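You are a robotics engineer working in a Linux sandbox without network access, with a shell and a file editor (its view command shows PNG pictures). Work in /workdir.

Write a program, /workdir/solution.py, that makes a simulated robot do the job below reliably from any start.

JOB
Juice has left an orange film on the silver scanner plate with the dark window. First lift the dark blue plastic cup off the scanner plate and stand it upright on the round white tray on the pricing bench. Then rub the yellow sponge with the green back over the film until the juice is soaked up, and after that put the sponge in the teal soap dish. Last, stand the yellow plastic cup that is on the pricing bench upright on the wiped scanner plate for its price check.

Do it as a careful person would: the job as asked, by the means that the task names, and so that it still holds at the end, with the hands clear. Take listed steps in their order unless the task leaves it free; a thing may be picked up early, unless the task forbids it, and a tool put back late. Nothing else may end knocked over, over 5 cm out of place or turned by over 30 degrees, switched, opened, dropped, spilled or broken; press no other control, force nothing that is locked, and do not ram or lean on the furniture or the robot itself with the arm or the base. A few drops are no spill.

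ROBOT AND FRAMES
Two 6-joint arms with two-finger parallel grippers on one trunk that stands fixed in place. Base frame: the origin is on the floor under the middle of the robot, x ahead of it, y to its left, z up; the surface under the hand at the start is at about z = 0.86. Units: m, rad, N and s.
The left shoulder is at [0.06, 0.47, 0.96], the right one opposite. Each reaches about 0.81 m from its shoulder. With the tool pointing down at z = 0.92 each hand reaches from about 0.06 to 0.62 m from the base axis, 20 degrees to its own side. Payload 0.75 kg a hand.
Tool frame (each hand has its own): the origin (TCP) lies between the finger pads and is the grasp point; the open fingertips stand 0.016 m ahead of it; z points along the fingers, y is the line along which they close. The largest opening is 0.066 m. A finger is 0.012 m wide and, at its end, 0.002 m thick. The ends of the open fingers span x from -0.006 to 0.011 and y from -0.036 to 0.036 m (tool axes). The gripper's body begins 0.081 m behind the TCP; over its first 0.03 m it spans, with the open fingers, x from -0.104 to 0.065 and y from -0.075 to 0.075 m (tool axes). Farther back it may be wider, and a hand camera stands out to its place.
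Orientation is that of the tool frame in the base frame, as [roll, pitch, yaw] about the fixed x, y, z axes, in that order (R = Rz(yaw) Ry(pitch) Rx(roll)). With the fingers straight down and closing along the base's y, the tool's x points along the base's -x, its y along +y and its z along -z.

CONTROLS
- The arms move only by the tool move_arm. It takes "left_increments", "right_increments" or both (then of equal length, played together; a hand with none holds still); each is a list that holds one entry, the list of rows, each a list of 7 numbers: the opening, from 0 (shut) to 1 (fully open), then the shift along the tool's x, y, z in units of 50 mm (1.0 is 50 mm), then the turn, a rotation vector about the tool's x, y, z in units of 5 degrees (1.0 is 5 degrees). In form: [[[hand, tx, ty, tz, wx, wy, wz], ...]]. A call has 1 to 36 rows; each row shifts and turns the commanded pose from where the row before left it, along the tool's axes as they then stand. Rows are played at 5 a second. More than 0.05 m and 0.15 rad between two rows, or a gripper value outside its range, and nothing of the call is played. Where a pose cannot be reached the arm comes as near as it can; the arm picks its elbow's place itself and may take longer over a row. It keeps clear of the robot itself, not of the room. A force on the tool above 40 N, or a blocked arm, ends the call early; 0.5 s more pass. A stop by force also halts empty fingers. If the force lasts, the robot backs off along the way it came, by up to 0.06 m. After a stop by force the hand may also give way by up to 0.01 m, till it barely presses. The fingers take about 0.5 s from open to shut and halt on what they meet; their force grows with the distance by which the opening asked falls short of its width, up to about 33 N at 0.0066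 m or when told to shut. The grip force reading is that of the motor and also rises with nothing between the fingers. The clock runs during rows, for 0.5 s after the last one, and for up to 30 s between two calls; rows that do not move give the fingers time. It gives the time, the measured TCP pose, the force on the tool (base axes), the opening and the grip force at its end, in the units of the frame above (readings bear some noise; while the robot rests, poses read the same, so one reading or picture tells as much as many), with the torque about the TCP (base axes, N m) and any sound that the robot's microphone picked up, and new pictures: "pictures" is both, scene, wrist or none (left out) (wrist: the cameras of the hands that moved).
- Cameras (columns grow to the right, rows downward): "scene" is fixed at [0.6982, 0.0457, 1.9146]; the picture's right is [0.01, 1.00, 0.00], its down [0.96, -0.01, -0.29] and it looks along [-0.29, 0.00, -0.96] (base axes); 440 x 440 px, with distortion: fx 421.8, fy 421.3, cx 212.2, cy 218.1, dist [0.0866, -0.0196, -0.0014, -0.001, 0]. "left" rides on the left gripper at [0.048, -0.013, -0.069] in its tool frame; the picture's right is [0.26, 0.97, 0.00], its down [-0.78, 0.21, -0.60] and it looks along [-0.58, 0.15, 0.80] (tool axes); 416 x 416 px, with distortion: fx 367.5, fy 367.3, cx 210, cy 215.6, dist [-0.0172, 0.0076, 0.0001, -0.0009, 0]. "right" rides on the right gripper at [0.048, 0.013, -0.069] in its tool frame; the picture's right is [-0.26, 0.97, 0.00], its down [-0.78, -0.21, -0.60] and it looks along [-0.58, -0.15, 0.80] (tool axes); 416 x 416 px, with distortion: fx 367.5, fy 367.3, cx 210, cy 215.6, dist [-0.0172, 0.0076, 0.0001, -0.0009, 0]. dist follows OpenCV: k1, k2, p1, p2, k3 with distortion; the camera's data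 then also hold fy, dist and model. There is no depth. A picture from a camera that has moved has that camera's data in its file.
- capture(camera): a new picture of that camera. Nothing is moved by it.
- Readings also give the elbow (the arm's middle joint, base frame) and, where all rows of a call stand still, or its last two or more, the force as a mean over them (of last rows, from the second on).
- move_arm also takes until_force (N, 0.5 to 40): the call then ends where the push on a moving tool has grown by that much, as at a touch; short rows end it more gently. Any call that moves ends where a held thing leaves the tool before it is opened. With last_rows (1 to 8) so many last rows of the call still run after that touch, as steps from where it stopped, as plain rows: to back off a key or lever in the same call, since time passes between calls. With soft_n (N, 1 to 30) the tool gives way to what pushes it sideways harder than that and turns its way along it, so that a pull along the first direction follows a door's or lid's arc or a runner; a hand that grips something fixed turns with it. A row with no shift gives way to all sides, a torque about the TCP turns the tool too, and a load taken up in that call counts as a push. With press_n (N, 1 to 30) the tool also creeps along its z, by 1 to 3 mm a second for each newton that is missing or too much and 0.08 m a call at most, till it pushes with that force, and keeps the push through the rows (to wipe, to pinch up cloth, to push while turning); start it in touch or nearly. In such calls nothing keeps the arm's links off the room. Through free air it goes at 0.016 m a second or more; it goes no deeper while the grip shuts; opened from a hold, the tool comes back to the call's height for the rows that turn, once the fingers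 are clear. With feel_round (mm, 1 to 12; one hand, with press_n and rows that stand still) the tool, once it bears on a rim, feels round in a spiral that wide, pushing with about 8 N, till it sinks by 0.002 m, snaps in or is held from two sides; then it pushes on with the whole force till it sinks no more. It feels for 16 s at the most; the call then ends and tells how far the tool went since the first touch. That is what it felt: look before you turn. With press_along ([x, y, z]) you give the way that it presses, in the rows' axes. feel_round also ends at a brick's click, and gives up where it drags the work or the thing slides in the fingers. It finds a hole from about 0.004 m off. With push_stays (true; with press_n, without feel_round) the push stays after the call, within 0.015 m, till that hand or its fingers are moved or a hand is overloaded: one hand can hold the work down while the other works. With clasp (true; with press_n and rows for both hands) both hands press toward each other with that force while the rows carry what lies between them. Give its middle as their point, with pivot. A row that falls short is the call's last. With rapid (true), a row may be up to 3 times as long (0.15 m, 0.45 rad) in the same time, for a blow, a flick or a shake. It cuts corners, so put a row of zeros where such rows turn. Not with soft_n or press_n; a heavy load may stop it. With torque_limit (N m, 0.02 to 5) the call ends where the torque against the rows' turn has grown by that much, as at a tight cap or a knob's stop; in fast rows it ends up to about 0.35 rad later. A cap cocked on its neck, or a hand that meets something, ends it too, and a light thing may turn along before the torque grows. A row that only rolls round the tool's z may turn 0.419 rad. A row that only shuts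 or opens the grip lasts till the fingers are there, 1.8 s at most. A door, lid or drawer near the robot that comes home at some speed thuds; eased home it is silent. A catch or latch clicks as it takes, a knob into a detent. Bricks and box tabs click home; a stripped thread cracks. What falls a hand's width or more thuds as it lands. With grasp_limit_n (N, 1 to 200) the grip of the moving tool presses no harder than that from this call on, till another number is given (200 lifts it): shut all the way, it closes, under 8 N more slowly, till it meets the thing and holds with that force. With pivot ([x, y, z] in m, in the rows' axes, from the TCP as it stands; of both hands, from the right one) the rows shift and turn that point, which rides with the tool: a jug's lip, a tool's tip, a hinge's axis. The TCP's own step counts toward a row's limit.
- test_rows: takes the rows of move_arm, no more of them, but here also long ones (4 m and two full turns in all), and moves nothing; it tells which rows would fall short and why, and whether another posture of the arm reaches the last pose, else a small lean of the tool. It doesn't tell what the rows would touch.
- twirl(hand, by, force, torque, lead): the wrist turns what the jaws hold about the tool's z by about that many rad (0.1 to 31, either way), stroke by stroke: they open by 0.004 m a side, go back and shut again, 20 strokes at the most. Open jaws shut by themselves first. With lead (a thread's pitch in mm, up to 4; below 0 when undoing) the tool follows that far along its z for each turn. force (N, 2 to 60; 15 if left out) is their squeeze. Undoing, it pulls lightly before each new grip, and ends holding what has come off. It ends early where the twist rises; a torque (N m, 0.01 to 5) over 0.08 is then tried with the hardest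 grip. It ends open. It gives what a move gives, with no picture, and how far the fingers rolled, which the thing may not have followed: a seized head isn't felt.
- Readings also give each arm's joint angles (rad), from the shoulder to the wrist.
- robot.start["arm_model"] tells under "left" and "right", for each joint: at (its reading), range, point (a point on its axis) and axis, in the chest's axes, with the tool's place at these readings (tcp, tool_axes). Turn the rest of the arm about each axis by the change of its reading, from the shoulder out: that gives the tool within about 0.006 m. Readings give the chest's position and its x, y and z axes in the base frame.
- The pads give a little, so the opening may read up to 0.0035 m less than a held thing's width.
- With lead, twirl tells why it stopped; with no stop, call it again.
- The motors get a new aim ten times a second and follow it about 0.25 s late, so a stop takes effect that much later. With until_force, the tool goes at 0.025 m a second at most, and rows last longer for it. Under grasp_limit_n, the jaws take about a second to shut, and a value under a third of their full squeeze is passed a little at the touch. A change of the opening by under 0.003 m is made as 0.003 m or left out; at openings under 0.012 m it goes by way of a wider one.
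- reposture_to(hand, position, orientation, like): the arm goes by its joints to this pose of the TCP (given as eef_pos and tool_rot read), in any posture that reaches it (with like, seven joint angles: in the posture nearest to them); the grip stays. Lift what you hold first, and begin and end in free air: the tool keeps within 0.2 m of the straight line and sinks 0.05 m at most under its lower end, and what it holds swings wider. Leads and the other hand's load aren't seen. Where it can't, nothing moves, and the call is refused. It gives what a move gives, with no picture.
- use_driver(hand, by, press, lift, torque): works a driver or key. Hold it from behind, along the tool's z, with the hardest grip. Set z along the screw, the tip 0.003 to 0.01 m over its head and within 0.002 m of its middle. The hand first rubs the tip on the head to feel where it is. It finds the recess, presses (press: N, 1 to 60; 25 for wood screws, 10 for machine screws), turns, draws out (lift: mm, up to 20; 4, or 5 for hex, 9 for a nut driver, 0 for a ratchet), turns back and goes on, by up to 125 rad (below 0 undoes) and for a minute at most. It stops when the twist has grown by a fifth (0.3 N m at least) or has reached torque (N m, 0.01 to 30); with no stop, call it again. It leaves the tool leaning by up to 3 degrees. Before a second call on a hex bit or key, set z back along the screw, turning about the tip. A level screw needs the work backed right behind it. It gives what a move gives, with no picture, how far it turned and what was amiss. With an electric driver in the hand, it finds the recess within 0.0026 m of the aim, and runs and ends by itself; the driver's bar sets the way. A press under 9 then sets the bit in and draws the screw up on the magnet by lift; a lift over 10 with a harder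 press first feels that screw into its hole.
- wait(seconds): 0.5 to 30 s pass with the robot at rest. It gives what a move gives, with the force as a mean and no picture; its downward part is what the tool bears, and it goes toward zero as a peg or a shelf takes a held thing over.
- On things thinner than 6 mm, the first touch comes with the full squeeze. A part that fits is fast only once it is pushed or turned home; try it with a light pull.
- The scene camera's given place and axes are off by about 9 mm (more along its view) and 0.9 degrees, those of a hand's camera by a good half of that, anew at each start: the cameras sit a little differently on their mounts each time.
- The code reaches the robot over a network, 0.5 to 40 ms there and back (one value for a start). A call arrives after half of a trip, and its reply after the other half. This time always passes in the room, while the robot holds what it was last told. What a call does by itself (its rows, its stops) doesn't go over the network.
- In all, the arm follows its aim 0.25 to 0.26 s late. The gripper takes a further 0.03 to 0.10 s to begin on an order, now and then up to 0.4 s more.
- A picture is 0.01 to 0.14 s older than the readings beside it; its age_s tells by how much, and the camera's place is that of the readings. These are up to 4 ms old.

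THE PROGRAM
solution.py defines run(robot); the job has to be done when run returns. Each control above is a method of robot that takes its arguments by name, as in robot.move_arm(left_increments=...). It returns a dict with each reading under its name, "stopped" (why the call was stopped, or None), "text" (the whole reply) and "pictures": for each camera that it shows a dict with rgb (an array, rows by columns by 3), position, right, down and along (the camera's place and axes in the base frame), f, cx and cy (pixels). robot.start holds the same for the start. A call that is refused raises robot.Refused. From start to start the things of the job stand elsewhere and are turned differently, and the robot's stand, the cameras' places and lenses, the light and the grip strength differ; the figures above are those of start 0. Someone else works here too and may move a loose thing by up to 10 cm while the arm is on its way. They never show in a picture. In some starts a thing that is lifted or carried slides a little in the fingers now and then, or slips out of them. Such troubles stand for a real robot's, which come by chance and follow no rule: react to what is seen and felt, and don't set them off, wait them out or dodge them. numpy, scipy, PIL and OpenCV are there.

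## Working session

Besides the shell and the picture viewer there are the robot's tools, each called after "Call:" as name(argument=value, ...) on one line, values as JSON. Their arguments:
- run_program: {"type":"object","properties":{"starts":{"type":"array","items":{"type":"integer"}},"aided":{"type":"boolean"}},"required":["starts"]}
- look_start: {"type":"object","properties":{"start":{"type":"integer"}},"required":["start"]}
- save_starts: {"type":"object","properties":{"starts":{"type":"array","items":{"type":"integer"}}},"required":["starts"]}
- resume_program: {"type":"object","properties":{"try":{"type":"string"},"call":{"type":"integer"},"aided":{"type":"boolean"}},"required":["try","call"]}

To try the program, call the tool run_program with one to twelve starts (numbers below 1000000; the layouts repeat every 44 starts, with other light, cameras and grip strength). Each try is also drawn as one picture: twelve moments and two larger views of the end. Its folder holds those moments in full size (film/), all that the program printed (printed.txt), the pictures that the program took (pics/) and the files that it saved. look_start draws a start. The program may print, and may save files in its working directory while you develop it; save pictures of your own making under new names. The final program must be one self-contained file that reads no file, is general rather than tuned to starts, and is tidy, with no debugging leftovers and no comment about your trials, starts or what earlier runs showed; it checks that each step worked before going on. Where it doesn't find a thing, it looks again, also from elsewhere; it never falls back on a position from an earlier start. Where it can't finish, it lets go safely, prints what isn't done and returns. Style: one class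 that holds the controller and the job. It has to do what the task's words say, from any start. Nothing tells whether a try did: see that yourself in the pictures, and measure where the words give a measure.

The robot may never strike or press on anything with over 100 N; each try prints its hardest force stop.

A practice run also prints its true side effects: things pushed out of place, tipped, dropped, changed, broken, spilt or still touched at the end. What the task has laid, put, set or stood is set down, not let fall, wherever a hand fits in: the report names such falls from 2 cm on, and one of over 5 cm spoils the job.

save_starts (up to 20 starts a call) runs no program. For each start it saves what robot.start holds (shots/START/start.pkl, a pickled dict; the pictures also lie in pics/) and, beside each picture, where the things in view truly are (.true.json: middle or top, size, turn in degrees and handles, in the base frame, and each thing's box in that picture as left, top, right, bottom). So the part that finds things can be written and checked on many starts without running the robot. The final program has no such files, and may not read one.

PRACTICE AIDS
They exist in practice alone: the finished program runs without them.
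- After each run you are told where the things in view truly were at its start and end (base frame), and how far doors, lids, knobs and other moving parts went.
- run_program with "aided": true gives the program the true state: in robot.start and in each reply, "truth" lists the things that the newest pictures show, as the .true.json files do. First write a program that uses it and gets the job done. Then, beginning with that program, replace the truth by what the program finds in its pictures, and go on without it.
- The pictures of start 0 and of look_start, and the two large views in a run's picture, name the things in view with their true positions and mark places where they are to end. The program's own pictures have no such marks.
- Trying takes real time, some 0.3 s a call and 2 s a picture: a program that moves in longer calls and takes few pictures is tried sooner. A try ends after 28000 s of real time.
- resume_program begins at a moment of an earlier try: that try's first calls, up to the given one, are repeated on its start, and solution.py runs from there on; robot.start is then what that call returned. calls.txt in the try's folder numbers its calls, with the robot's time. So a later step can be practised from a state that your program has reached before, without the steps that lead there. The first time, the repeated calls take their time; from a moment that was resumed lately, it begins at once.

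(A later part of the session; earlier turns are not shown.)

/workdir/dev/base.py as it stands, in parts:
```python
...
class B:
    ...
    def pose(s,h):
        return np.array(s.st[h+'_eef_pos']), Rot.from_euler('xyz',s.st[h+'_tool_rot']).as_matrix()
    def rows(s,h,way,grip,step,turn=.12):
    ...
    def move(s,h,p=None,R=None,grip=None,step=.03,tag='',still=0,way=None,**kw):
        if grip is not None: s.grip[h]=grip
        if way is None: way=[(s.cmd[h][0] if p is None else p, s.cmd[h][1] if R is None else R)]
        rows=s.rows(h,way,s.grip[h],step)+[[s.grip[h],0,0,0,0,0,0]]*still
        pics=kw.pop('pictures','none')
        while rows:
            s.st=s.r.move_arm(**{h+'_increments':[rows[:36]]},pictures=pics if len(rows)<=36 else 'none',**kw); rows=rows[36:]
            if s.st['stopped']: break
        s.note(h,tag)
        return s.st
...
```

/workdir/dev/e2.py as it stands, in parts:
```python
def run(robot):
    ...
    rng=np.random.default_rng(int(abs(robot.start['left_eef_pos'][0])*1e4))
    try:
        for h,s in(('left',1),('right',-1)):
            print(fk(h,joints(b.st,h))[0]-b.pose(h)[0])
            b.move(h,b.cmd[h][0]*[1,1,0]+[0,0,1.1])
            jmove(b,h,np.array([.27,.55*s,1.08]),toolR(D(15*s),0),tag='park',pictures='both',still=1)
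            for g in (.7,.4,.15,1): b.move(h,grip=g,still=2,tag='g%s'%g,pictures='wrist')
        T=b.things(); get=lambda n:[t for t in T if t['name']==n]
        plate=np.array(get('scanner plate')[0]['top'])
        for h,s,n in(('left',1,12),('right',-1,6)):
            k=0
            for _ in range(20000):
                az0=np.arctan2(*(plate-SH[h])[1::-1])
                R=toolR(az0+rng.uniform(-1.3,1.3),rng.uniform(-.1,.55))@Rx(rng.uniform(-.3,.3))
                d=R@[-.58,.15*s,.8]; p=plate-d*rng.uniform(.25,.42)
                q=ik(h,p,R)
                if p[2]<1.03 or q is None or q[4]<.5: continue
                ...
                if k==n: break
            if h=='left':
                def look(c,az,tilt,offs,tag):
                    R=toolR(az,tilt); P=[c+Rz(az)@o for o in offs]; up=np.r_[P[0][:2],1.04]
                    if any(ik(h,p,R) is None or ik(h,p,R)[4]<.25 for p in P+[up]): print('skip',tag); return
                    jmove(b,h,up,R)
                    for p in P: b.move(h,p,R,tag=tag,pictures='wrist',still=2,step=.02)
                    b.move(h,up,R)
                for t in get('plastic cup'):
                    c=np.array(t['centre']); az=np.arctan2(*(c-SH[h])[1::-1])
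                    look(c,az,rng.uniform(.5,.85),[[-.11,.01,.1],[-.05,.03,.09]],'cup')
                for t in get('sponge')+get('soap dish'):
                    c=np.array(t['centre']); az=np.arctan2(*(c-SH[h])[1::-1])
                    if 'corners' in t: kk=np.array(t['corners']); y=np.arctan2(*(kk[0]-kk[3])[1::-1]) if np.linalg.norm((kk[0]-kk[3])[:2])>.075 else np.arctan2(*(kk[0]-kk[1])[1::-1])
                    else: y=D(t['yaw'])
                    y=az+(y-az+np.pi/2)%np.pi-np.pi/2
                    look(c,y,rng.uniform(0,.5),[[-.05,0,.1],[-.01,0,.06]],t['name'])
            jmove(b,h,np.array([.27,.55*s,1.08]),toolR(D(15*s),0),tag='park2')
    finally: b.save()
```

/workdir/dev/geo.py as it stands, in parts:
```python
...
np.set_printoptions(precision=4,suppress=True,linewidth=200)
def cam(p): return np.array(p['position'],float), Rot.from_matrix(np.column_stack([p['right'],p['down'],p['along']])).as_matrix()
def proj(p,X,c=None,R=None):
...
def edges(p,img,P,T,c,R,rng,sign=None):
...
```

View /tmp/v1.png

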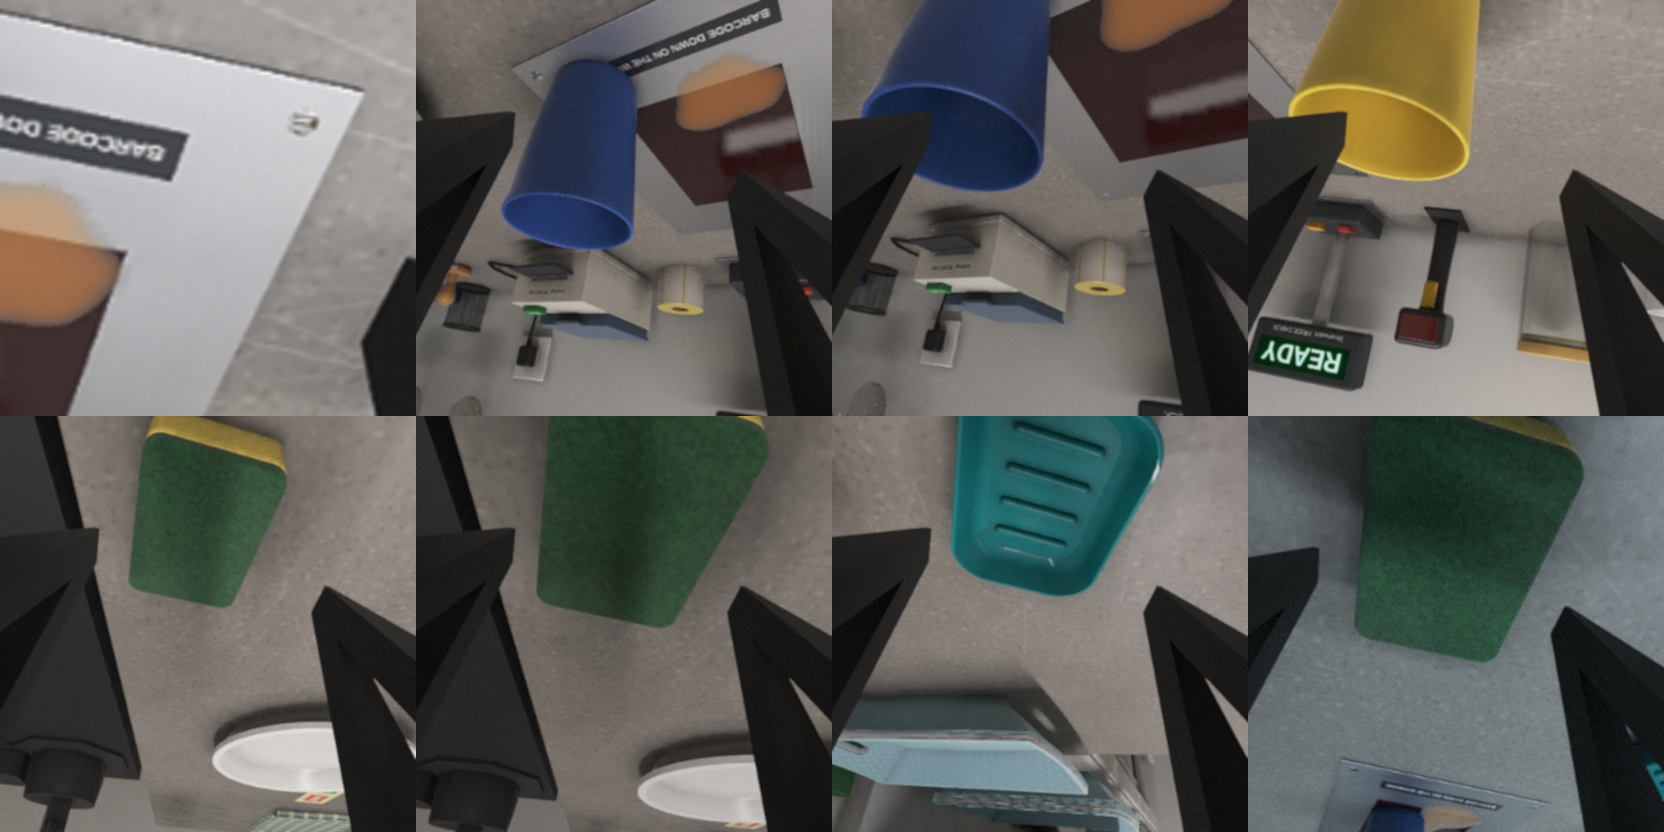

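```bash
cd /workdir; cat > dev/p1_geometry.py <<'E'
"""Clear the scanner plate, sponge the juice off it and set the yellow cup on it.

The cameras and both wrists are first calibrated on the fingers and on the plate.
Things are found by fitting their shapes to the pictures, and every grasp is chosen
so that one hold reaches all the places where the thing has to go.
Poses are 4 x 4 matrices in the base frame; a thing's origin is the middle of its foot.
"""
from itertools import product
from types import SimpleNamespace

import cv2
import numpy as np
from scipy.ndimage import gaussian_filter1d, map_coordinates
from scipy.optimize import least_squares
from scipy.spatial.transform import Rotation


# ---------------------------------------------------------------- geometry

def frame(position=(0, 0, 0), turn=(0, 0, 0)):
    """Pose from a position and a rotation vector."""
    pose = np.eye(4)
    pose[:3, :3] = cv2.Rodrigues(np.array(turn, float))[0]
    pose[:3, 3] = position
    return pose


def about_y(angle):
    return frame(turn=(0, angle, 0))


def about_z(angle):
    return frame(turn=(0, 0, angle))


def level(x, y, z, yaw=0.0):
    return frame((x, y, z), (0, 0, yaw))


def raised(pose, height):
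    return frame((0, 0, height)) @ pose


def at_height(pose, z):
    return raised(pose, z - pose[2, 3])


def nudged(pose, change):
    """The pose shifted and turned in its own axes by a 6-vector."""
    return pose @ frame(change[:3], change[3:])


def leaning(position, heading, tilt):
    """Tool pose whose fingers lean from straight down by `tilt` toward `heading`."""
    return level(*position, heading) @ about_y(np.pi - tilt)


def apply(pose, points):
    return np.asarray(points) @ pose[:3, :3].T + pose[:3, 3]


def turn_of(pose):
    return Rotation.from_matrix(pose[:3, :3]).as_rotvec()


def yaw_of(pose):
    """Heading of a level thing or of a leaning tool."""
    return np.arctan2(-pose[0, 1], pose[1, 1])


def gap(a, b):
    """Horizontal distance between two poses."""
    return np.linalg.norm(a[:2, 3] - b[:2, 3])


def wrap(angle, period=2 * np.pi):
    return (angle + period / 2) % period - period / 2


def ring(radius, z, count=32):
    angle = np.arange(count) * 2 * np.pi / count
    return np.c_[radius * np.cos(angle), radius * np.sin(angle), np.full(count, z)]


def rounded(length, width, radius, z):
    """Outline of a rectangle with round corners."""
    angle = np.linspace(0, np.pi / 2, 6)
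    corner = np.c_[length / 2 - radius * (1 - np.cos(angle)),
                   width / 2 - radius * (1 - np.sin(angle)), np.full(6, z)]
    return np.vstack([corner * (sx, sy, 1) for sx, sy in product((1, -1), repeat=2)])


def edge_marks(corners, count):
    """Rows of (point, direction) along a chain of edges; the bright side is on the left."""
    share = np.linspace(0.1, 0.9, count)[:, None]
    corners = np.asarray(corners, float)
    return np.vstack([np.c_[a + share * (b - a), np.tile(b - a, (count, 1))]
                      for a, b in zip(corners, corners[1:])])


def rectangle(length, width):
    signs = np.array([(1, 1, 0), (-1, 1, 0), (-1, -1, 0), (1, -1, 0), (1, 1, 0)])
    return signs * (length / 2, width / 2, 0)


# ---------------------------------------------------------------- the things and the hand

BENCH_Z = 0.86
PLATE_Z = BENCH_Z + 0.002
WORK_AREA = ((0.17, -0.75), (0.86, 0.75))
PLATE_SIZE, WINDOW_SIZE = (0.28, 0.20), (0.15, 0.11)
TRAY_RADIUS, TRAY_HEIGHT, TRAY_FLOOR = 0.125, 0.03, 0.006
CUP_RADIUS, CUP_FOOT, CUP_HEIGHT = 0.036, 0.028, 0.10
SPONGE_LENGTH, SPONGE_WIDTH, SPONGE_HEIGHT = 0.09, 0.06, 0.032
DISH_LENGTH, DISH_WIDTH, DISH_HEIGHT, DISH_FLOOR = 0.125, 0.09, 0.024, 0.006

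BLUE_CUP, YELLOW_CUP, SPONGE, DISH, TRAY = "blue cup", "yellow cup", "sponge", "soap dish", "tray"

# Range of hue (degrees) and least saturation, once the bench has been made grey.
COLOURS = {BLUE_CUP: (205, 245, 0.42), YELLOW_CUP: (40, 66, 0.42),
           SPONGE: (95, 160, 0.28), DISH: (168, 198, 0.45)}

# Corner points of the coloured part of each thing.
CUP_SHAPE = np.vstack([ring(CUP_FOOT, 0), ring(CUP_RADIUS, CUP_HEIGHT)])
SHAPES = {BLUE_CUP: CUP_SHAPE, YELLOW_CUP: CUP_SHAPE,
          SPONGE: np.vstack([rounded(SPONGE_LENGTH, SPONGE_WIDTH, 0.007, z)
                             for z in (0.025, SPONGE_HEIGHT)]),
          DISH: np.vstack([rounded(DISH_LENGTH - 0.014, DISH_WIDTH - 0.014, 0.016, 0),
                           rounded(DISH_LENGTH, DISH_WIDTH, 0.023, DISH_HEIGHT)])}

PLATE_MARKS = np.vstack([edge_marks(rectangle(*PLATE_SIZE), 16),
                         edge_marks(rectangle(*WINDOW_SIZE)[::-1], 20)])
TRAY_MARKS = np.c_[ring(TRAY_RADIUS, TRAY_HEIGHT, 48), np.roll(ring(0.1, 0, 48), -12, axis=0)]

# Outline of one open fingertip as the hand's camera sees it, in tool axes.
FINGERTIP = np.array([(0.0118, 0.0405, 0.0028), (0.0096, 0.0331, 0.0164),
                      (-0.0006, 0.0330, 0.0158), (-0.0132, 0.0365, -0.0185)])
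FINGER_MARKS = np.vstack([edge_marks(FINGERTIP[::-1], 9), edge_marks(FINGERTIP * (1, -1, 1), 9)])
E
cat > dev/p2_vision.py <<'E'


# ---------------------------------------------------------------- pictures

def camera_pose(picture):
    """The camera's pose as the robot tells it."""
    axes = np.column_stack([picture["right"], picture["down"], picture["along"]])
    return frame(picture["position"], Rotation.from_matrix(axes).as_rotvec())


def make_view(picture, pose, bench_colour):
    """A picture with its camera, scaled so that the bench is grey of brightness 1."""
    rgb = cv2.GaussianBlur((picture["rgb"] / bench_colour).astype(np.float32), (0, 0), 0.7)
    hue, saturation, value = cv2.split(cv2.cvtColor(rgb, cv2.COLOR_RGB2HSV))
    masks = {name: (hue > low) & (hue < high) & (saturation > least) & (saturation * value > 0.09)
             for name, (low, high, least) in COLOURS.items()}
    lens = np.array([[picture["f"], 0, picture["cx"]],
                     [0, picture.get("fy", picture["f"]), picture["cy"]], [0, 0, 1]])
    return SimpleNamespace(rgb=rgb, hue=hue, saturation=saturation, value=value, masks=masks,
                           coloured=np.any(list(masks.values()), axis=0), pose=pose, lens=lens,
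                           dist=np.array(picture.get("dist", np.zeros(5)), float),
                           robot=np.zeros(value.shape, bool))


def to_pixels(view, local):
    """Pixels of points that are given in the camera's axes."""
    x, y = np.moveaxis(local[..., :2] / np.maximum(local[..., 2:], 0.005), -1, 0)
    k1, k2, p1, p2, k3 = view.dist
    r2 = np.minimum(x * x + y * y, 1.2)
    gain = 1 + r2 * (k1 + r2 * (k2 + r2 * k3)) + 2 * (p1 * y + p2 * x)
    bent = np.stack([x * gain + p2 * r2, y * gain + p1 * r2], -1)
    return bent * view.lens.diagonal()[:2] + view.lens[:2, 2]


def project(view, points):
    return to_pixels(view, apply(np.linalg.inv(view.pose), points))


def ground(view, pixels, z):
    """Where the rays through the pixels meet the height z."""
    flat = cv2.undistortPoints(np.array(pixels, float).reshape(-1, 1, 2), view.lens, view.dist)
    rays = np.c_[flat[:, 0], np.ones(len(flat))] @ view.pose[:3, :3].T
    return view.pose[:3, 3] + rays * (z - view.pose[2, 3]) / np.minimum(rays[:, 2:], -0.01)


def sample(image, pixels, outside=np.nan):
    return map_coordinates(np.asarray(image, np.float32), [pixels[..., 1], pixels[..., 0]],
                           order=1, cval=outside)


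def grown(mask, pixels):
    return cv2.dilate(mask.astype(np.uint8), np.ones((2 * pixels + 1,) * 2, np.uint8)) > 0


def hull_of(pixels):
    return pixels[cv2.convexHull(pixels.astype(np.float32), returnPoints=False)[:, 0]]


def silhouette(view, points):
    """Mask of what a convex body covers in the picture."""
    mask = np.zeros(view.value.shape, np.uint8)
    cv2.fillConvexPoly(mask, np.round(hull_of(project(view, points))).astype(np.int32), 1)
    return mask > 0


def bench_grid(step, z):
    (x0, y0), (x1, y1) = WORK_AREA
    x, y = np.mgrid[x0:x1:step, y0:y1:step]
    return np.stack([x, y, np.full(x.shape, z)], -1)


def on_bench(point):
    return bool(np.all(point[:2] > WORK_AREA[0]) and np.all(point[:2] < WORK_AREA[1]))


def measure_bench_colour(picture):
    view = make_view(picture, camera_pose(picture), 1.0)
    rows, columns = np.mgrid[0:view.value.shape[0]:4, 0:view.value.shape[1]:4].reshape(2, -1)
    places = ground(view, np.c_[columns, rows], BENCH_Z)[:, :2]
    plain = np.all((places > WORK_AREA[0]) & (places < WORK_AREA[1]), axis=1)
    plain &= view.saturation[rows, columns] < 0.4
    plain &= view.value[rows, columns] > 0.6 * np.percentile(view.value[rows, columns][plain], 70)
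    return np.median(view.rgb[rows[plain], columns[plain]], axis=0)


def mark_pixels(view, marks, poses):
    """Pixels of edge marks at poses in the camera's axes, and the way to their bright side."""
    axes = np.swapaxes(poses[..., :3, :3], -1, -2)
    local = marks[:, :3] @ axes + poses[..., None, :3, 3]
    pixels = to_pixels(view, local)
    along = to_pixels(view, local + 0.01 * marks[:, 3:] @ axes) - pixels
    across = along[..., ::-1] * (1, -1)
    return pixels, across / (np.linalg.norm(across, axis=-1, keepdims=True) + 1e-9)


def edge_errors(match, pose):
    """Pixels by which matched edges miss their marks at a pose in the camera's axes."""
    offsets = to_pixels(match.view, apply(pose, match.points)) - match.pixels
    return np.sum(offsets * match.across, axis=1)


def match_edges(view, grey, marks, pose_of, spread, search):
    """Lay edge marks on a picture; `grey` is NaN where they are hidden.

    pose_of(change) gives their pose in the camera's axes, `spread` is the likely size of
    each change and `search` the first search width in pixels. Random changes are narrowed
    down to the best ones, and then the marks are drawn onto the nearest edges.
    """
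    grey = np.log(np.maximum(grey, 0) + 0.1)
    random = np.random.default_rng(0)
    change, covariance = np.zeros(len(spread)), np.diag(np.square(spread))
    for width in np.geomspace(search, 2.5, 7):
        changes = random.multivariate_normal(change, 1.5 * covariance, 200 * len(spread))
        pixels, across = mark_pixels(view, marks, np.array([pose_of(c) for c in changes]))
        contrast = sample(grey, pixels + width * across) - sample(grey, pixels - width * across)
        score = np.clip(np.nan_to_num(contrast, nan=0.08), -0.1, 0.6).sum(axis=1)
        best = changes[np.argsort(score)[-len(changes) // 20:]]
        change, covariance = best.mean(axis=0), np.cov(best.T)
    for width in (6, 4, 3):
        pixels, across = mark_pixels(view, marks, pose_of(change))
        steps = np.arange(-width, width + 0.01, 0.125)
        lines = pixels[:, None] + across[:, None] * steps[:, None]
        slope = gaussian_filter1d(sample(np.exp(grey), lines), 4, order=1) / 0.125
        peak = np.nan_to_num(slope).argmax(axis=1)
        found = (slope.max(axis=1) > 0.03) & (np.abs(steps[peak]) < width - 1)
        match = SimpleNamespace(view=view, points=marks[found, :3], across=across[found],
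                                pixels=lines[found, peak[found]])
        change = least_squares(lambda c: np.r_[edge_errors(match, pose_of(c)), 0.3 * c / spread],
                               change, loss="cauchy", f_scale=width / 5, x_scale=spread).x
    good = np.abs(edge_errors(match, pose_of(change))) < 1.0
    return SimpleNamespace(view=view, points=match.points[good], across=match.across[good],
                           pixels=match.pixels[good], share=good.sum() / len(marks), change=change)


def scan_bench(view, marks, z, yaws):
    """The level pose anywhere on the bench at which edge marks show the most contrast."""
    step, border = 0.005, 40
    grid = bench_grid(step, z + marks[0, 2])
    grey = np.where(view.robot, np.nan, np.log(view.rgb.min(axis=2) + 0.1))
    flat = np.pad(sample(grey, project(view, grid)), border, constant_values=np.nan)
    windows = np.lib.stride_tricks.sliding_window_view(flat, grid.shape[:2])
    side = np.cross((0, 0, 1), marks[:, 3:])
    side *= 0.008 / np.linalg.norm(side, axis=1, keepdims=True)
    best_score, best = -np.inf, None
    for yaw in yaws:
        bright, dark = (np.rint(apply(about_z(yaw), marks[:, :3] + s)[:, :2] / step).astype(int)
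                        + border for s in (side, -side))
        score = sum(np.clip(np.nan_to_num(windows[i, j] - windows[k, m]), -0.3, 0.3)
                    for (i, j), (k, m) in zip(bright, dark))
        if score.max() > best_score:
            x, y, _ = grid[np.unravel_index(score.argmax(), score.shape)]
            best_score, best = score.max(), level(x, y, z, yaw)
    return best


def bare_grey(view):
    """Brightness of the picture, NaN on the robot and on coloured things."""
    things = cv2.morphologyEx(view.coloured.astype(np.uint8), cv2.MORPH_OPEN, np.ones((3, 3)))
    return np.where(view.robot | grown(things, 1), np.nan, view.rgb.min(axis=2))


def match_plate(view, plate):
    to_camera = np.linalg.inv(view.pose) @ plate
    match = match_edges(view, bare_grey(view), PLATE_MARKS,
                        lambda c: frame(turn=c[3:]) @ to_camera @ frame(c[:3]),
                        np.array([0.015, 0.015, 0.006, 0.03, 0.03, 0.03]),
                        0.02 * view.lens[0, 0] / to_camera[2, 3])
    return match if match.share > 0.35 else None


def match_fingers(view, mount):
    match = match_edges(view, np.minimum(view.value, 0.8), FINGER_MARKS,
                        lambda c: np.linalg.inv(frame(c) @ mount), np.full(3, 0.005), 25)
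    return match if match.share > 0.6 else None


def find_tray(view):
    rough = scan_bench(view, TRAY_MARKS, BENCH_Z, [0.0])
    to_camera = np.linalg.inv(view.pose) @ rough
    match = match_edges(view, bare_grey(view), TRAY_MARKS, lambda c: to_camera @ frame(c),
                        np.array([0.006, 0.006, 0.003]), 5)
    return frame((*match.change[:2], 0)) @ rough if match.share > 0.4 else None


def outline_errors(view, points, pixels):
    """How far pixels lie outside (+) or inside (-) the outline of a convex body."""
    hull = hull_of(project(view, points))
    normals = (np.roll(hull, -1, axis=0) - hull)[:, ::-1] * (1, -1)
    normals /= np.linalg.norm(normals, axis=1, keepdims=True) + 1e-9
    return np.max(pixels @ normals.T - np.sum(hull * normals, axis=1), axis=1)


def blobs(view, name):
    """Patches of a thing's colour, each with the part of its outline that nothing hides."""
    mask = cv2.morphologyEx(view.masks[name].astype(np.uint8), cv2.MORPH_OPEN, np.ones((3, 3)))
    hidden = view.robot | (view.value < 0.3) | (view.coloured & ~grown(mask, 1))
    hidden = np.pad(hidden[1:-1, 1:-1] & (mask[1:-1, 1:-1] == 0), 1, constant_values=True)
    unclear = grown(hidden, 2)
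    count, labels = cv2.connectedComponents(grown(mask, 2).astype(np.uint8))
    for label in range(1, count):
        patch = mask * (labels == label)
        contours = cv2.findContours(patch, cv2.RETR_EXTERNAL, cv2.CHAIN_APPROX_NONE)[0]
        cv2.drawContours(patch, contours, -1, 1, cv2.FILLED)
        outline = np.vstack(contours)[:, 0]
        outline = outline[~unclear[outline[:, 1], outline[:, 0]]]
        middle = ground(view, np.argwhere(patch).mean(axis=0)[::-1],
                        BENCH_Z + SHAPES[name][:, 2].mean())[0]
        scale = np.linalg.norm(middle - view.pose[:3, 3]) / view.lens[0, 0]
        if len(outline) > 20 and patch.sum() * scale ** 2 > 0.0008 and on_bench(middle):
            yield SimpleNamespace(mask=patch > 0, hidden=hidden, middle=middle,
                                  outline=outline[::1 + len(outline) // 200])


def fit_shape(view, blob, shape, guess):
    """Slide and turn a shape from a guessed pose onto a blob; gives (quality, pose)."""
    spread = np.array([0.03, 0.03, 0.0015, 1.0])

    def pose_of(change):
        return level(*(guess[:3, 3] + change[:3]), change[3]) @ frame(-guess[:3, 3]) @ guess

    def errors(change):
        misses = outline_errors(view, apply(pose_of(change), shape), blob.outline)
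        return np.r_[misses + 0.3, 0.5 * change / spread]

    size = np.sqrt(blob.mask.sum())
    fit = least_squares(lambda c: errors(c * (1, 1, 0, 1)), np.zeros(4), loss="soft_l1",
                        f_scale=size / 20, x_scale=spread, max_nfev=20)
    fit = least_squares(errors, fit.x * (1, 1, 0, 1), loss="cauchy", f_scale=0.6 + size / 200,
                        x_scale=spread, max_nfev=20)
    body = silhouette(view, apply(pose_of(fit.x), shape))
    overlap = np.sum(body & blob.mask) / np.sum((body & ~blob.hidden) | blob.mask)
    on_outline = np.mean(np.abs(fit.fun[:-4]) < 1 + size / 100)
    return overlap * (0.5 + 0.5 * on_outline), pose_of(fit.x)


def find_thing(view, name, last=None):
    """Pose of a thing that stands on the bench in the usual way, or None."""
    if name == TRAY:
        return find_tray(view)
    yaws = (0.0, 1.05, 2.1) if name in (SPONGE, DISH) else (0.0,)
    fits = []
    for blob in blobs(view, name):
        guesses = [level(*blob.middle[:2], BENCH_Z, yaw) for yaw in yaws]
        for guess in ([] if last is None else [last]) + guesses:
            fits.append(fit_shape(view, blob, SHAPES[name], guess))
            if fits[-1][0] > 0.88:
                break
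    quality, pose = max(fits, key=lambda fit: fit[0], default=(0, None))
    dbg('find', name, [round(f[0], 2) for f in fits], pose)
    return pose if quality > 0.72 and on_bench(pose[:3, 3]) else None
E
cat > dev/t_vis.py <<'E'
import pickle,json,time,sys
last=[None]
def dbg(*a): last[0]=a
exec(open('dev/p1_geometry.py').read()+open('dev/p2_vision.py').read())
np.set_printoptions(precision=1,suppress=True,linewidth=200)
def truths(T):
    c=[t for t in T if t['name']=='plastic cup']; g=lambda n:[t for t in T if t['name']==n][0]
    k=np.array(g('sponge')['corners'])[:,:2]; d=max([k[0]-k[1],k[0]-k[3]],key=np.linalg.norm)
    return {BLUE_CUP:(c[0]['centre'],0),YELLOW_CUP:(c[1]['centre'],0),SPONGE:(g('sponge')['centre'],np.arctan2(d[1],d[0])),DISH:(g('soap dish')['centre'],np.radians(g('soap dish')['yaw'])),TRAY:(g('round tray')['centre'],0)},g('scanner plate')['top']
if __name__=='__main__':
  for i in range(40):
    st=pickle.load(open(f'shots/{i}/start.pkl','rb')); T,pl=truths(json.load(open(f'shots/{i}/pics/000_scene.true.json'))['things'])
    p=st['pictures']['scene']; t0=time.time()
    v=make_view(p,camera_pose(p),measure_bench_colour(p))
    P=scan_bench(v,PLATE_MARKS[::3],PLATE_Z,np.radians(np.arange(-90,90,5)))
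    m=match_plate(v,P); o=f'{i} pl {(P[:2,3]-pl[:2])*1e3} {np.degrees(yaw_of(P)):.0f} {m and round(m.share,2)}'
    sp=np.array([.006,.006,.01,.01,.01,.01])
    x=least_squares(lambda c:np.r_[edge_errors(m,np.linalg.inv(nudged(v.pose,c))@level(*pl))/1.5,c/sp],np.zeros(6)).x
    v.pose=nudged(v.pose,x)
    for n,(c,y) in T.items():
        q=find_thing(v,n); o+=f' |{n[:2]} '+('None' if q is None else f'{(q[:2,3]-c[:2])*1e3}')
        if q is not None and n in(SPONGE,DISH): o+=f' {np.degrees(wrap(yaw_of(q)-y,np.pi)):.0f}d'
        if n!=TRAY: o+=f' {max(last[0][2],default=0):.2f}'
    for h in('left','right'):
        p=st['pictures'][h]; v=make_view(p,camera_pose(p),measure_bench_colour(p))
        tool=frame(st[h+'_eef_pos'],Rotation.from_euler('xyz',st[h+'_tool_rot']).as_rotvec())
        m=match_fingers(v,np.linalg.inv(tool)@v.pose); o+=f' f{m and round(m.share,2)}'
    print(o.replace('  ',' ').replace('[ ','['),'%.0fs'%(time.time()-t0))
E
python3 dev/t_vis.py
```

```text
0 pl [-10. -10.] -0 0.86 |bl None 0.39 |ye [-5.7 15. ] 0.72 |sp [-12.7  2.8] 1d 0.95 |so [-20.8 14.7] 0d 0.96 |tr [7.8 4.4] f0.98 f0.74 1s
1 pl [-25. -25.] -0 0.9 |bl None 0.46 |ye None 0.42 |sp [-0.6 -2.2] 0d 0.91 |so [-12.9 -1. ] -0d 0.97 |tr [12. 11.2] f0.83 f0.8 1s
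2 pl [0. -15.] -0 0.89 |bl None 0.39 |ye [2.8 27.7] 0.93 |sp [-1.4 -1.3] 1d 0.92 |so [-10.7 28.2] 1d 0.96 |tr [3.3 1.4] f0.74 f0.67 1s
3 pl [20. -10.] -0 0.79 |bl None 0.37 |ye [-14.7 19.5] 0.91 |sp [-18.7 -7.9] -0d 0.97 |so [-23.  7.5] -0d 0.97 |tr [9.1 -3.3] f0.96 f0.98 1s
4 pl [-15. 10.] -0 0.88 |bl None 0.44 |ye [-16.2 10.2] 0.93 |sp [-10.6 -1.1] -0d 0.93 |so [-25.7  6.8] -0d 0.95 |tr [7.6 3.7] f1.0 f0.83 1s
5 pl [-5. -5.] -0 0.88 |bl None 0.43 |ye [-1.1 5.4] 0.88 |sp [-2.8 -0.3] 1d 0.96 |so [-14.3 11.7] -0d 0.96 |tr [10.8 7.3] f0.94 f1.0 1s
6 pl [5. 5.] -0 0.84 |bl [0.6 -0.5] 0.92 |ye [1.7 25.7] 0.90 |sp [-1.2 -1.3] -0d 0.91 |so [-1.6 11.3] -0d 0.96 |tr [1.4 1.9] f0.83 f1.0 1s
7 pl [-10. 15.] -0 0.89 |bl [0.6 -1.6] 0.78 |ye [-0.3 1.7] 0.91 |sp [-1.7 -4. ] 1d 0.94 |so [-7.5 3.7] -0d 0.89 |tr [1.4 6.5] f0.61 f0.89 1s
8 pl [-10. -5.] -0 0.87 |bl None 0.44 |ye None 0.42 |sp [-7. -6.2] 0d 0.91 |so None 0.71 |tr [8.1 10.5] f0.83 f1.0 1s
9 pl [-5. 5.] -0 0.89 |bl None 0.43 |ye [1. 2.3] 0.77 |sp [-5.9 4.8] 1d 0.94 |so [-14.1 24.3] 1d 0.97 |tr [1.8 -0.6] f0.96 f0.87 1s
10 pl [5. -5.] -0 0.9 |bl None 0.39 |ye [-1.1 17.7] 0.92 |sp [-0.6 0.3] -0d 0.94 |so [-16.1 17.4] 0d 0.97 |tr [3.4 2.8] f0.67 f0.81 1s
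11 pl [0. 5.] -0 0.87 |bl None 0.71 |ye None 0.70 |sp [-3.8 4.9] -1d 0.83 |so [5. 23.4] -1d 0.96 |tr [-2.9 4.8] f0.94 f0.83 1s
12 pl [-5. -25.] -0 0.87 |bl None 0.68 |ye [19.4 10.8] 0.95 |sp [-1.9 -1.1] -0d 0.95 |so None 0.61 |tr [-4.7 3.5] f0.78 f0.65 1s
13 pl [0. -5.] -0 0.87 |bl None 0.36 |ye None 0.70 |sp [-13.6  6. ] 0d 0.93 |so [-23.1 27.5] -0d 0.95 |tr [5.7 4.3] f1.0 f0.98 1s
14 pl [-35. -25.] -0 0.9 |bl [10.8 4.2] 0.93 |ye [-0.8 0.5] 0.75 |sp [-10.8 10.2] 0d 0.90 |so [-1. 25.9] -0d 0.84 |tr [-1.3 1.3] f0.87 f0.98 1s
15 pl [0. 5.] -0 0.91 |bl None 0.39 |ye None 0.51 |sp [0.4 0.1] 0d 0.95 |so [-13.4 10.4] -0d 0.97 |tr [4.4 7.2] f0.98 f0.65 1s
16 pl [0. -15.] -0 0.86 |bl None 0.44 |ye None 0.50 |sp [-16.4 -0.4] 0d 0.92 |so [-19.4 12.2] 0d 0.97 |tr [8.4 4.8] f0.93 f0.96 1s
17 pl [-5. -20.] -0 0.82 |bl None 0.43 |ye [0.4 0.5] 0.81 |sp [1.5 -0.4] -1d 0.94 |so [-18.7 27.7] -0d 0.95 |tr [5.2 0.6] f0.81 f1.0 1s
18 pl [15. -5.] -0 0.91 |bl None 0.44 |ye [7.1 17.7] 0.93 |sp [-3.3 2.9] -0d 0.94 |so None 0.21 |tr [2.9 1.8] f0.98 f0.98 1s
19 pl [-5. -5.] -0 0.9 |bl None 0.44 |ye [8.2 17.7] 0.92 |sp [-6.8 1.2] -0d 0.95 |so None 0.62 |tr [1.7 9. ] f0.94 f1.0 1s
20 pl [0. 5.] -0 0.86 |bl None 0.60 |ye [1.9 1.5] 0.72 |sp [1.6 11.1] -0d 0.95 |so None 0.69 |tr [1.2 -2.7] f0.78 f0.76 1s
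21 pl [5. -5.] -0 0.94 |bl None 0.40 |ye [1.4 1.1] 0.95 |sp [-1.9 0.1] 0d 0.95 |so [-8.  7.2] 0d 0.97 |tr [5.6 5.9] f0.89 f0.83 1s
22 pl [-25.  5.] -0 0.88 |bl None 0.46 |ye [-0.8 2.7] 0.86 |sp [-1.7 -0.3] -1d 0.95 |so [-17.  32.6] -0d 0.95 |tr [4.5 -3.8] f0.7 f0.98 1s
23 pl [-10.  0.] -0 0.89 |bl None 0.34 |ye [-6.1 22.3] 0.93 |sp [-0.2 -0.8] -0d 0.93 |so [-16.9 14.2] -0d 0.95 |tr [6.8 3.1] f0.83 f0.63 1s
24 pl [5. -5.] -0 0.89 |bl [7.3 0.6] 0.93 |ye [10.  9.2] 0.91 |sp [-2.8 0.4] 1d 0.93 |so None 0.46 |tr [1.4 6.1] f0.69 f0.81 1s
25 pl [0. 0.] -0 0.91 |bl None 0.34 |ye [4.3 16.5] 0.92 |sp [-2.6 1.3] -1d 0.93 |so [-9.3 16.7] -1d 0.97 |tr [4.6 6.9] f0.8 f0.67 1s
26 pl [10. -10.] -0 0.9 |bl None 0.44 |ye [0.7 0.6] 0.74 |sp [-2.5 2.3] -0d 0.96 |so None 0.46 |tr [1.2 2.1] f0.78 fNone 1s
27 pl [0. -15.] -0 0.95 |bl None 0.67 |ye None 0.42 |sp [-3.3 -2.2] 0d 0.97 |so [-9.7 -0. ] 0d 0.98 |tr [6.3 10.6] f0.96 f0.93 1s
28 pl [-5. 15.] -0 0.81 |bl None 0.55 |ye [2.6 2.5] 0.84 |sp [-1.2 1.3] 1d 0.92 |so [-20.8 70.7] -1d 0.94 |tr [2.3 -4.6] f0.98 f0.93 1s
29 pl [5. 5.] -0 0.83 |bl None 0.57 |ye [-1.3 4.3] 0.80 |sp [-13.4 15.3] -0d 0.93 |so [-32.3 52.8] -0d 0.94 |tr [7.5 -3. ] f0.96 f0.65 1s
30 pl [-10.  0.] -0 0.82 |bl None 0.39 |ye [-2. 11.3] 0.94 |sp [0.2 -1.1] 0d 0.95 |so [-12.3  6.1] -0d 0.97 |tr [5.9 4.8] f0.7 f0.65 1s
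31 pl [-5. -15.] -0 0.89 |bl None 0.36 |ye None 0.60 |sp [0. -0.8] 0d 0.95 |so [-11.  18.9] 0d 0.92 |tr [5.2 1.5] f0.81 f0.69 1s
32 pl [20. 5.] -0 0.8 |bl None 0.45 |ye [-0.9 3.6] 0.79 |sp [-19.5  9.4] 1d 0.88 |so [-30.9 35.3] -1d 0.93 |tr [5.1 -1.2] f0.67 f0.72 1s
33 pl [5. 15.] -0 0.88 |bl [2.5 8.7] 0.77 |ye [1.4 2.6] 0.82 |sp [-1.7 4.9] 0d 0.95 |so None 0.66 |tr [0.8 0.6] f0.67 f0.93 1s
34 pl [-10.  5.] -0 0.88 |bl None 0.36 |ye [2.2 1. ] 0.92 |sp [-9.4 0.3] 1d 0.94 |so [-12.3  8.9] 0d 0.96 |tr [7.2 9.4] f1.0 f0.7 1s
35 pl [0. 5.] -0 0.87 |bl None 0.67 |ye [0.6 1.2] 0.87 |sp [-0.7 -0.1] 0d 0.95 |so [12. 34.7] 0d 0.78 |tr [-5. -2.4] f0.98 f0.67 1s
36 pl [-5. 5.] -0 0.92 |bl None 0.30 |ye [-0.6 1. ] 0.82 |sp [-4.5 0.2] 1d 0.94 |so [-16.9 21.6] -0d 0.95 |tr [5.3 2.5] f0.81 f0.96 1s
37 pl [-5. -25.] -0 0.88 |bl None 0.64 |ye [0.8 0.6] 0.77 |sp [-1.2 -0.4] 0d 0.89 |so [1.4 27.6] 1d 0.81 |tr [1.9 0.3] f0.67 f0.78 1s
38 pl [0. -10.] -0 0.83 |bl None 0.46 |ye [-3.8 15.8] 0.91 |sp [-4.7 1.4] -0d 0.95 |so [-9.7 8.9] -0d 0.97 |tr [5.5 0.2] f0.69 f0.98 1s
39 pl [15. -20.] -0 0.89 |bl [1.2 0.5] 0.95 |ye [2.4 0.8] 0.84 |sp [-0.  1.5] -1d 0.76 |so None 0.72 |tr [0.9 7.2] f0.93 f0.93 1s
```

```bash
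cd /workdir; cat > /tmp/a9.py <<'E'
import sys; sys.path.insert(0,'dev')
from t_vis import *
rows=[]
for i in (0,1,8,11,13,23,28,33):
    st=pickle.load(open(f'shots/{i}/start.pkl','rb')); T,pl=truths(json.load(open(f'shots/{i}/pics/000_scene.true.json'))['things'])
    p=st['pictures']['scene']; v=make_view(p,camera_pose(p),measure_bench_colour(p)); r=[]
    for n in(BLUE_CUP,YELLOW_CUP,DISH):
        u=project(v,np.array(T[n][0])).astype(int); s=np.s_[u[1]-35:u[1]+35,u[0]-35:u[0]+35]
        m=np.zeros_like(p['rgb']); m[v.masks[n]]=255; m[(v.value<.3)&~v.masks[n]]=(255,0,0)
        r+=[p['rgb'][s],m[s]]
    rows.append(np.hstack(r))
im=np.hstack([np.vstack(rows[:4]),np.vstack(rows[4:])])
cv2.imwrite('/tmp/v2.png',cv2.resize(im,None,fx=2,fy=2,interpolation=0)[...,::-1])
E
python3 /tmp/a9.py
```

```text
(no output)
```

View /tmp/v2.png

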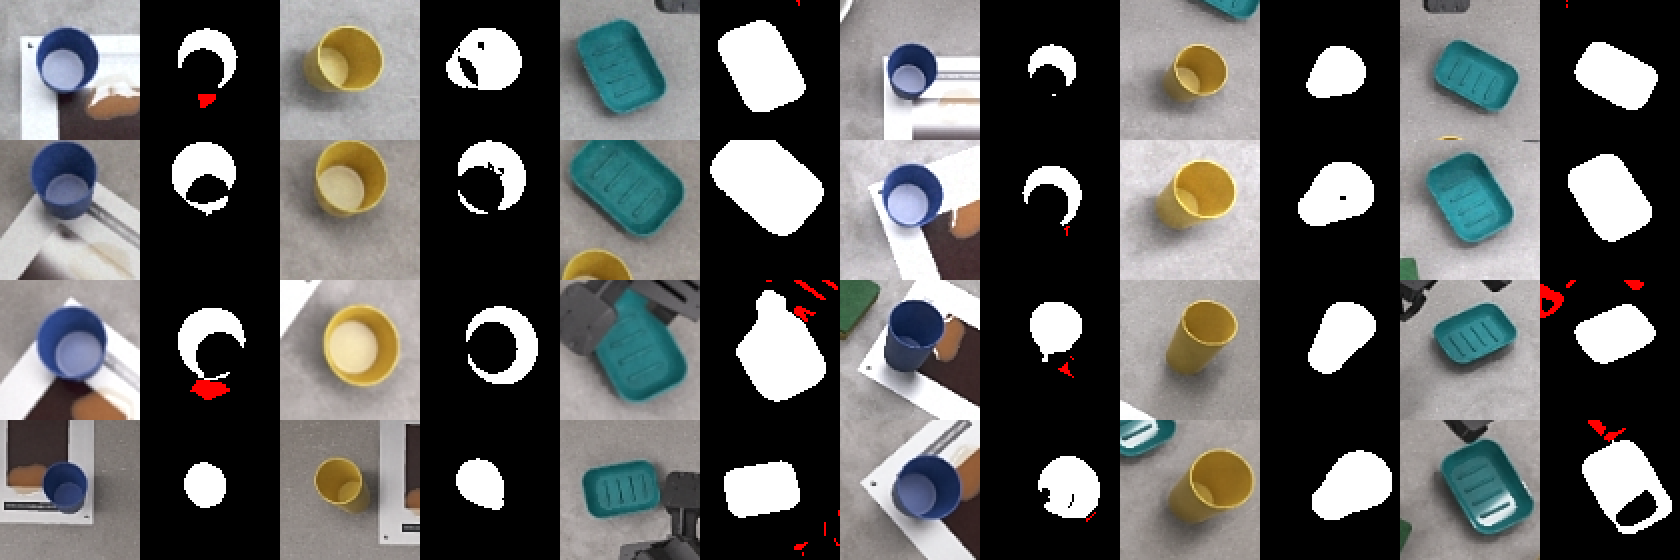

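```bash
cd /workdir; python3 - <<'E'
import re
s=open('dev/p2_vision.py').read()
s=s.replace('''    masks = {name: (hue > low) & (hue < high) & (saturation > least) & (saturation * value > 0.09)
             for name, (low, high, least) in COLOURS.items()}
''','''    masks = {}
    for name, (low, high, pale, strong) in COLOURS.items():
        tinted = (hue > low) & (hue < high) & (saturation > pale) & (saturation * value > 0.09)
        count, labels = cv2.connectedComponents(tinted.astype(np.uint8))
        seeds = np.bincount(labels[tinted & (saturation > strong)], minlength=count)
        masks[name] = (seeds > 10 + 0.2 * np.bincount(labels.ravel()))[labels]
''')
s=s.replace('''def sample(image''','''def softened(errors, scale):
    """Errors whose squares grow only slowly beyond `scale`, so that outliers count little."""
    return np.sign(errors) * scale * np.sqrt(np.log1p(np.square(errors / scale)))


def sample(image''')
s=s.replace('''        change = least_squares(lambda c: np.r_[edge_errors(match, pose_of(c)), 0.3 * c / spread],
                               change, loss="cauchy", f_scale=width / 5, x_scale=spread).x
''','''        change = least_squares(
            lambda c: np.r_[softened(edge_errors(match, pose_of(c)), width / 5), 0.3 * c / spread],
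            change, x_scale=spread).x
''')
s=s.replace('''    mask = cv2.morphologyEx(view.masks[name].astype(np.uint8), cv2.MORPH_OPEN, np.ones((3, 3)))
''','''    mask = cv2.medianBlur(view.masks[name].astype(np.uint8), 3)
''')
a=s.index('def fit_shape'); b=s.index('def find_thing')
s=s[:a]+'''def fit_shape(view, blob, shape, guess):
    """Slide and turn a shape from a guessed pose onto a blob; gives (quality, pose)."""
    spread = np.array([0.04, 0.04, 0.002, 1.0, 0.6])  # shift, yaw, blur of the blob's edge
    size = np.sqrt(blob.mask.sum())
    weight = 4 / np.sqrt(len(blob.outline))

    def pose_of(change):
        return level(*(guess[:3, 3] + change[:3]), change[3]) @ frame(-guess[:3, 3]) @ guess

    def misses(change):
        return outline_errors(view, apply(pose_of(change), shape), blob.outline) + change[4]

    change = np.zeros(5)
    for scale in (size / 8, 0.6 + size / 200):
        change = least_squares(lambda c: np.r_[weight * softened(misses(c), scale), c / spread],
                               change, x_scale=spread, max_nfev=20).x
    body = silhouette(view, apply(pose_of(change), shape))
    overlap = np.sum(body & blob.mask) / np.sum((body & ~blob.hidden) | blob.mask)
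    on_outline = np.mean(np.abs(misses(change)) < 1 + size / 100)
    return overlap * (0.5 + 0.5 * on_outline), pose_of(change)


'''+s[b:]
open('dev/p2_vision.py','w').write(s)
s=open('dev/p1_geometry.py').read()
a=s.index('# Range of hue'); b=s.index('# Corner points')
s=s[:a]+'''# Range of hue (degrees), pale and strong saturation, once the bench has been made grey.
COLOURS = {BLUE_CUP: (205, 245, 0.24, 0.42), YELLOW_CUP: (40, 68, 0.24, 0.45),
           SPONGE: (95, 160, 0.2, 0.3), DISH: (168, 198, 0.28, 0.5)}

'''+s[b:]
open('dev/p1_geometry.py','w').write(s)
E
python3 dev/t_vis.py | cut -d'|' -f2- | sed 's/ f.*//' | awk 'NR%2==1 || /None/ {print NR-1, $0}'
cat > /tmp/a10.py <<'E'
import sys; sys.path.insert(0,'dev')
from t_vis import *
# shape parameters from close views, 6-DoF free
fam={'cup':(lambda a:np.vstack([ring(a[0],0),ring(.036,.1-a[1]),ring(.036,.1)]),[.028,.001]),
 'sponge':(lambda a:np.vstack([rounded(.09,.06,a[0],z) for z in(a[1],.032)]),[.007,.025]),
 'soap dish':(lambda a:np.vstack([rounded(.125-a[1],.09-a[1],a[0]-a[1]/2,0),rounded(.125,.09,a[0],.024)]),[.023,.014])}
for n,k in((YELLOW_CUP,'cup'),(SPONGE,'sponge'),(DISH,'soap dish')):
  R=[]
  for i in range(40):
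    st=pickle.load(open(f'shots/{i}/start.pkl','rb'))
    for h in('left','right'):
      p=st['pictures'][h]; v=make_view(p,camera_pose(p),measure_bench_colour(p))
      for b in blobs(v,n):
        if (grown(b.mask,3)&b.hidden).sum()>60: continue
        q,P=max((fit_shape(v,b,SHAPES[n],level(*b.middle[:2],BENCH_Z,y)) for y in(0,1,2)),key=lambda f:f[0])
        r=least_squares(lambda x:np.r_[softened(outline_errors(v,apply(nudged(P,x),fam[k][0](x[6:8])),b.outline)+x[8],1),x[3:6]/.02,x[8]*3,(x[6:8]-fam[k][1])/.01],np.r_[np.zeros(6),fam[k][1],0],x_scale=[.01]*8+[1])
        if r.cost<20: R.append([q*100,*r.x[6:8]*1e3,r.x[8],r.cost])
  print(n,len(R),np.median(R,0),np.std(R,0))
E
python3 /tmp/a10.py
```

```text
0 bl [-0.3 0.1] 0.96 |ye [0.1 0.4] 0.97 |sp [0.2 -1.3] 0d 0.95 |so [1.4 -1.9] 0d 0.93 |tr [7.2 3.8]
2 bl [0.7 0.6] 0.95 |ye [0.3 1.7] 0.96 |sp [-1.7 -0.9] -0d 0.97 |so [-0.7 -1. ] 0d 0.94 |tr [2.7 0.9]
4 bl [-0.4 -1.4] 0.96 |ye [-0.7 -0.7] 0.98 |sp [0.7 -1.6] -0d 0.95 |so [0.6 -2. ] -0d 0.95 |tr [7.3 3.3]
6 bl [0.2 -0.7] 0.96 |ye [-0.7 1.5] 0.96 |sp [-1. -1.6] -0d 0.97 |so [-1.7 -0.8] -0d 0.94 |tr [1.2 1.6]
8 bl [-0.3 -1.6] 0.97 |ye [-0.3 -0.1] 0.92 |sp [-0.5 -2.9] 1d 0.93 |so None 0.69 |tr [7.3 8.3]
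10 bl [-0.1 1.4] 0.96 |ye [0.8 1.6] 0.97 |sp [-1.2 0.9] -0d 0.98 |so [0.2 0.5] 0d 0.95 |tr [2.9 2.7]
12 bl [3.3 -0.5] 0.94 |ye [1.4 1.6] 0.96 |sp [-2. -1.3] 0d 0.97 |so None 0.65 |tr [-3.9 2.3]
14 bl [1.3 -0.7] 0.93 |ye [0. 1.2] 0.96 |sp [-1.5 -3.3] -0d 0.86 |so [-1. -1.4] -1d 0.84 |tr [-1.3 1.1]
16 bl [-1.3 -1.2] 0.92 |ye [-0.1 0.7] 0.96 |sp [-0.7 -0.6] 0d 0.95 |so [0.7 -1. ] 0d 0.94 |tr [7.5 4.2]
18 bl [1.4 -0.2] 0.97 |ye [1.7 1.1] 0.96 |sp [0.5 -0.5] -0d 0.96 |so None 0.27 |tr [2.6 1.5]
20 bl [2.8 0.8] 0.81 |ye [1.4 0.7] 0.96 |sp [1.1 -0.6] -0d 0.96 |so [1.3 -1.3] 1d 0.90 |tr [1.3 -2.5]
22 bl [-0.6 1.5] 0.89 |ye [-0.7 2.3] 0.97 |sp [-2.1 0.1] -1d 0.96 |so [-2.8 1. ] -1d 0.93 |tr [4.1 -3.7]
23 bl None 0.52 |ye [-0.7 1.3] 0.97 |sp [-0.7 -0.8] -0d 0.97 |so [-0.7 -1.3] -0d 0.95 |tr [6.3 2.6]
24 bl [1.7 -0.8] 0.94 |ye [2.2 1.7] 0.94 |sp [-1.3 -0.6] 0d 0.96 |so None 0.48 |tr [1. 4.3]
26 bl [0.7 -1.2] 0.95 |ye [1.3 1.9] 0.95 |sp [-0.4 -0.8] -0d 0.95 |so [-0.7 -0.7] -0d 0.73 |tr [1. 1.8]
28 bl [-1.1 2.4] 0.93 |ye [2.5 2.4] 0.96 |sp [-1.  1.5] -0d 0.96 |so [-0.4 4.3] -1d 0.89 |tr [1.7 -4.5]
30 bl [0.1 -0.8] 0.97 |ye [0.5 0.7] 0.96 |sp [-0.4 -1.1] 0d 0.98 |so [0.1 -1. ] -0d 0.97 |tr [5.7 4.5]
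32 bl [-3.2 1.9] 0.92 |ye [-0.6 3.2] 0.97 |sp [-4.6 0.4] -2d 0.94 |so [-2.3 1.3] -1d 0.93 |tr [3.8 -1.2]
34 bl [-0.4 -1.7] 0.96 |ye [2.6 0.6] 0.92 |sp [-1.5 0.5] 1d 0.93 |so [0.4 0.6] 0d 0.95 |tr [6. 7.9]
36 bl [1.6 -0.7] 0.97 |ye [-0.1 1.7] 0.98 |sp [0.2 -1.8] 1d 0.97 |so [-1.6 -0.7] -0d 0.94 |tr [4.8 2. ]
38 bl [-1.2 1.2] 0.95 |ye [0.4 1.1] 0.97 |sp [-1.6 -0.1] -1d 0.96 |so [0. -0.7] -0d 0.97 |tr [5.2 0.2]Traceback (most recent call last):
  File "/tmp/a10.py", line 16, in <module>
    r=least_squares(lambda x:np.r_[softened(outline_errors(v,apply(nudged(P,x),fam[k][0](x[6:8])),b.outline)+x[8],1),x[3:6]/.02,x[8]*3,(x[6:8]-fam[k][1])/.01],np.r_[np.zeros(6),fam[k][1],0],x_scale=[.01]*8+[1])
    return func(*args, **kwargs)
    vector_fun = VectorFunction(
        fun_wrapped,
    ...<6 lines>...
        workers=workers
    )
    self._update_fun()
    ~~~~~~~~~~~~~~~~^^
    self.f = self.fun_wrapped(xp_copy(self.x))
             ~~~~~~~~~~~~~~~~^^^^^^^^^^^^^^^^^
    return np.atleast_1d(self.fun(x))
                         ~~~~~~~~^^^
    return self.f(x, *self.args, **self.kwargs)
           ~~~~~~^^^^^^^^^^^^^^^^^^^^^^^^^^^^^^
  File "/tmp/a10.py", line 16, in <lambda>
    r=least_squares(lambda x:np.r_[softened(outline_errors(v,apply(nudged(P,x),fam[k][0](x[6:8])),b.outline)+x[8],1),x[3:6]/.02,x[8]*3,(x[6:8]-fam[k][1])/.01],np.r_[np.zeros(6),fam[k][1],0],x_scale=[.01]*8+[1])
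                                                                   ~~~~~~^^^^^
  File "<string>", line 50, in nudged
  File "<string>", line 23, in frame
cv2.error: OpenCV(4.12.0) /io/opencv/modules/calib3d/src/calibration_base.cpp:131: error: (-2:Unspecified error) in function 'void cv::Rodrigues(cv::InputArray, cv::OutputArray, cv::OutputArray)'
> Input matrix must be 1x3 or 3x1 for a rotation vector, or 3x3 for a rotation matrix:
>     '((srcSz == Size(3, 1) || srcSz == Size(1, 3)) && srccn == 1) || (srcSz == Size(1, 1) && srccn == 3) || (srcSz == Size(3, 3) && srccn == 1)'
> where
>     'srcSz' is [1 x 6]
```

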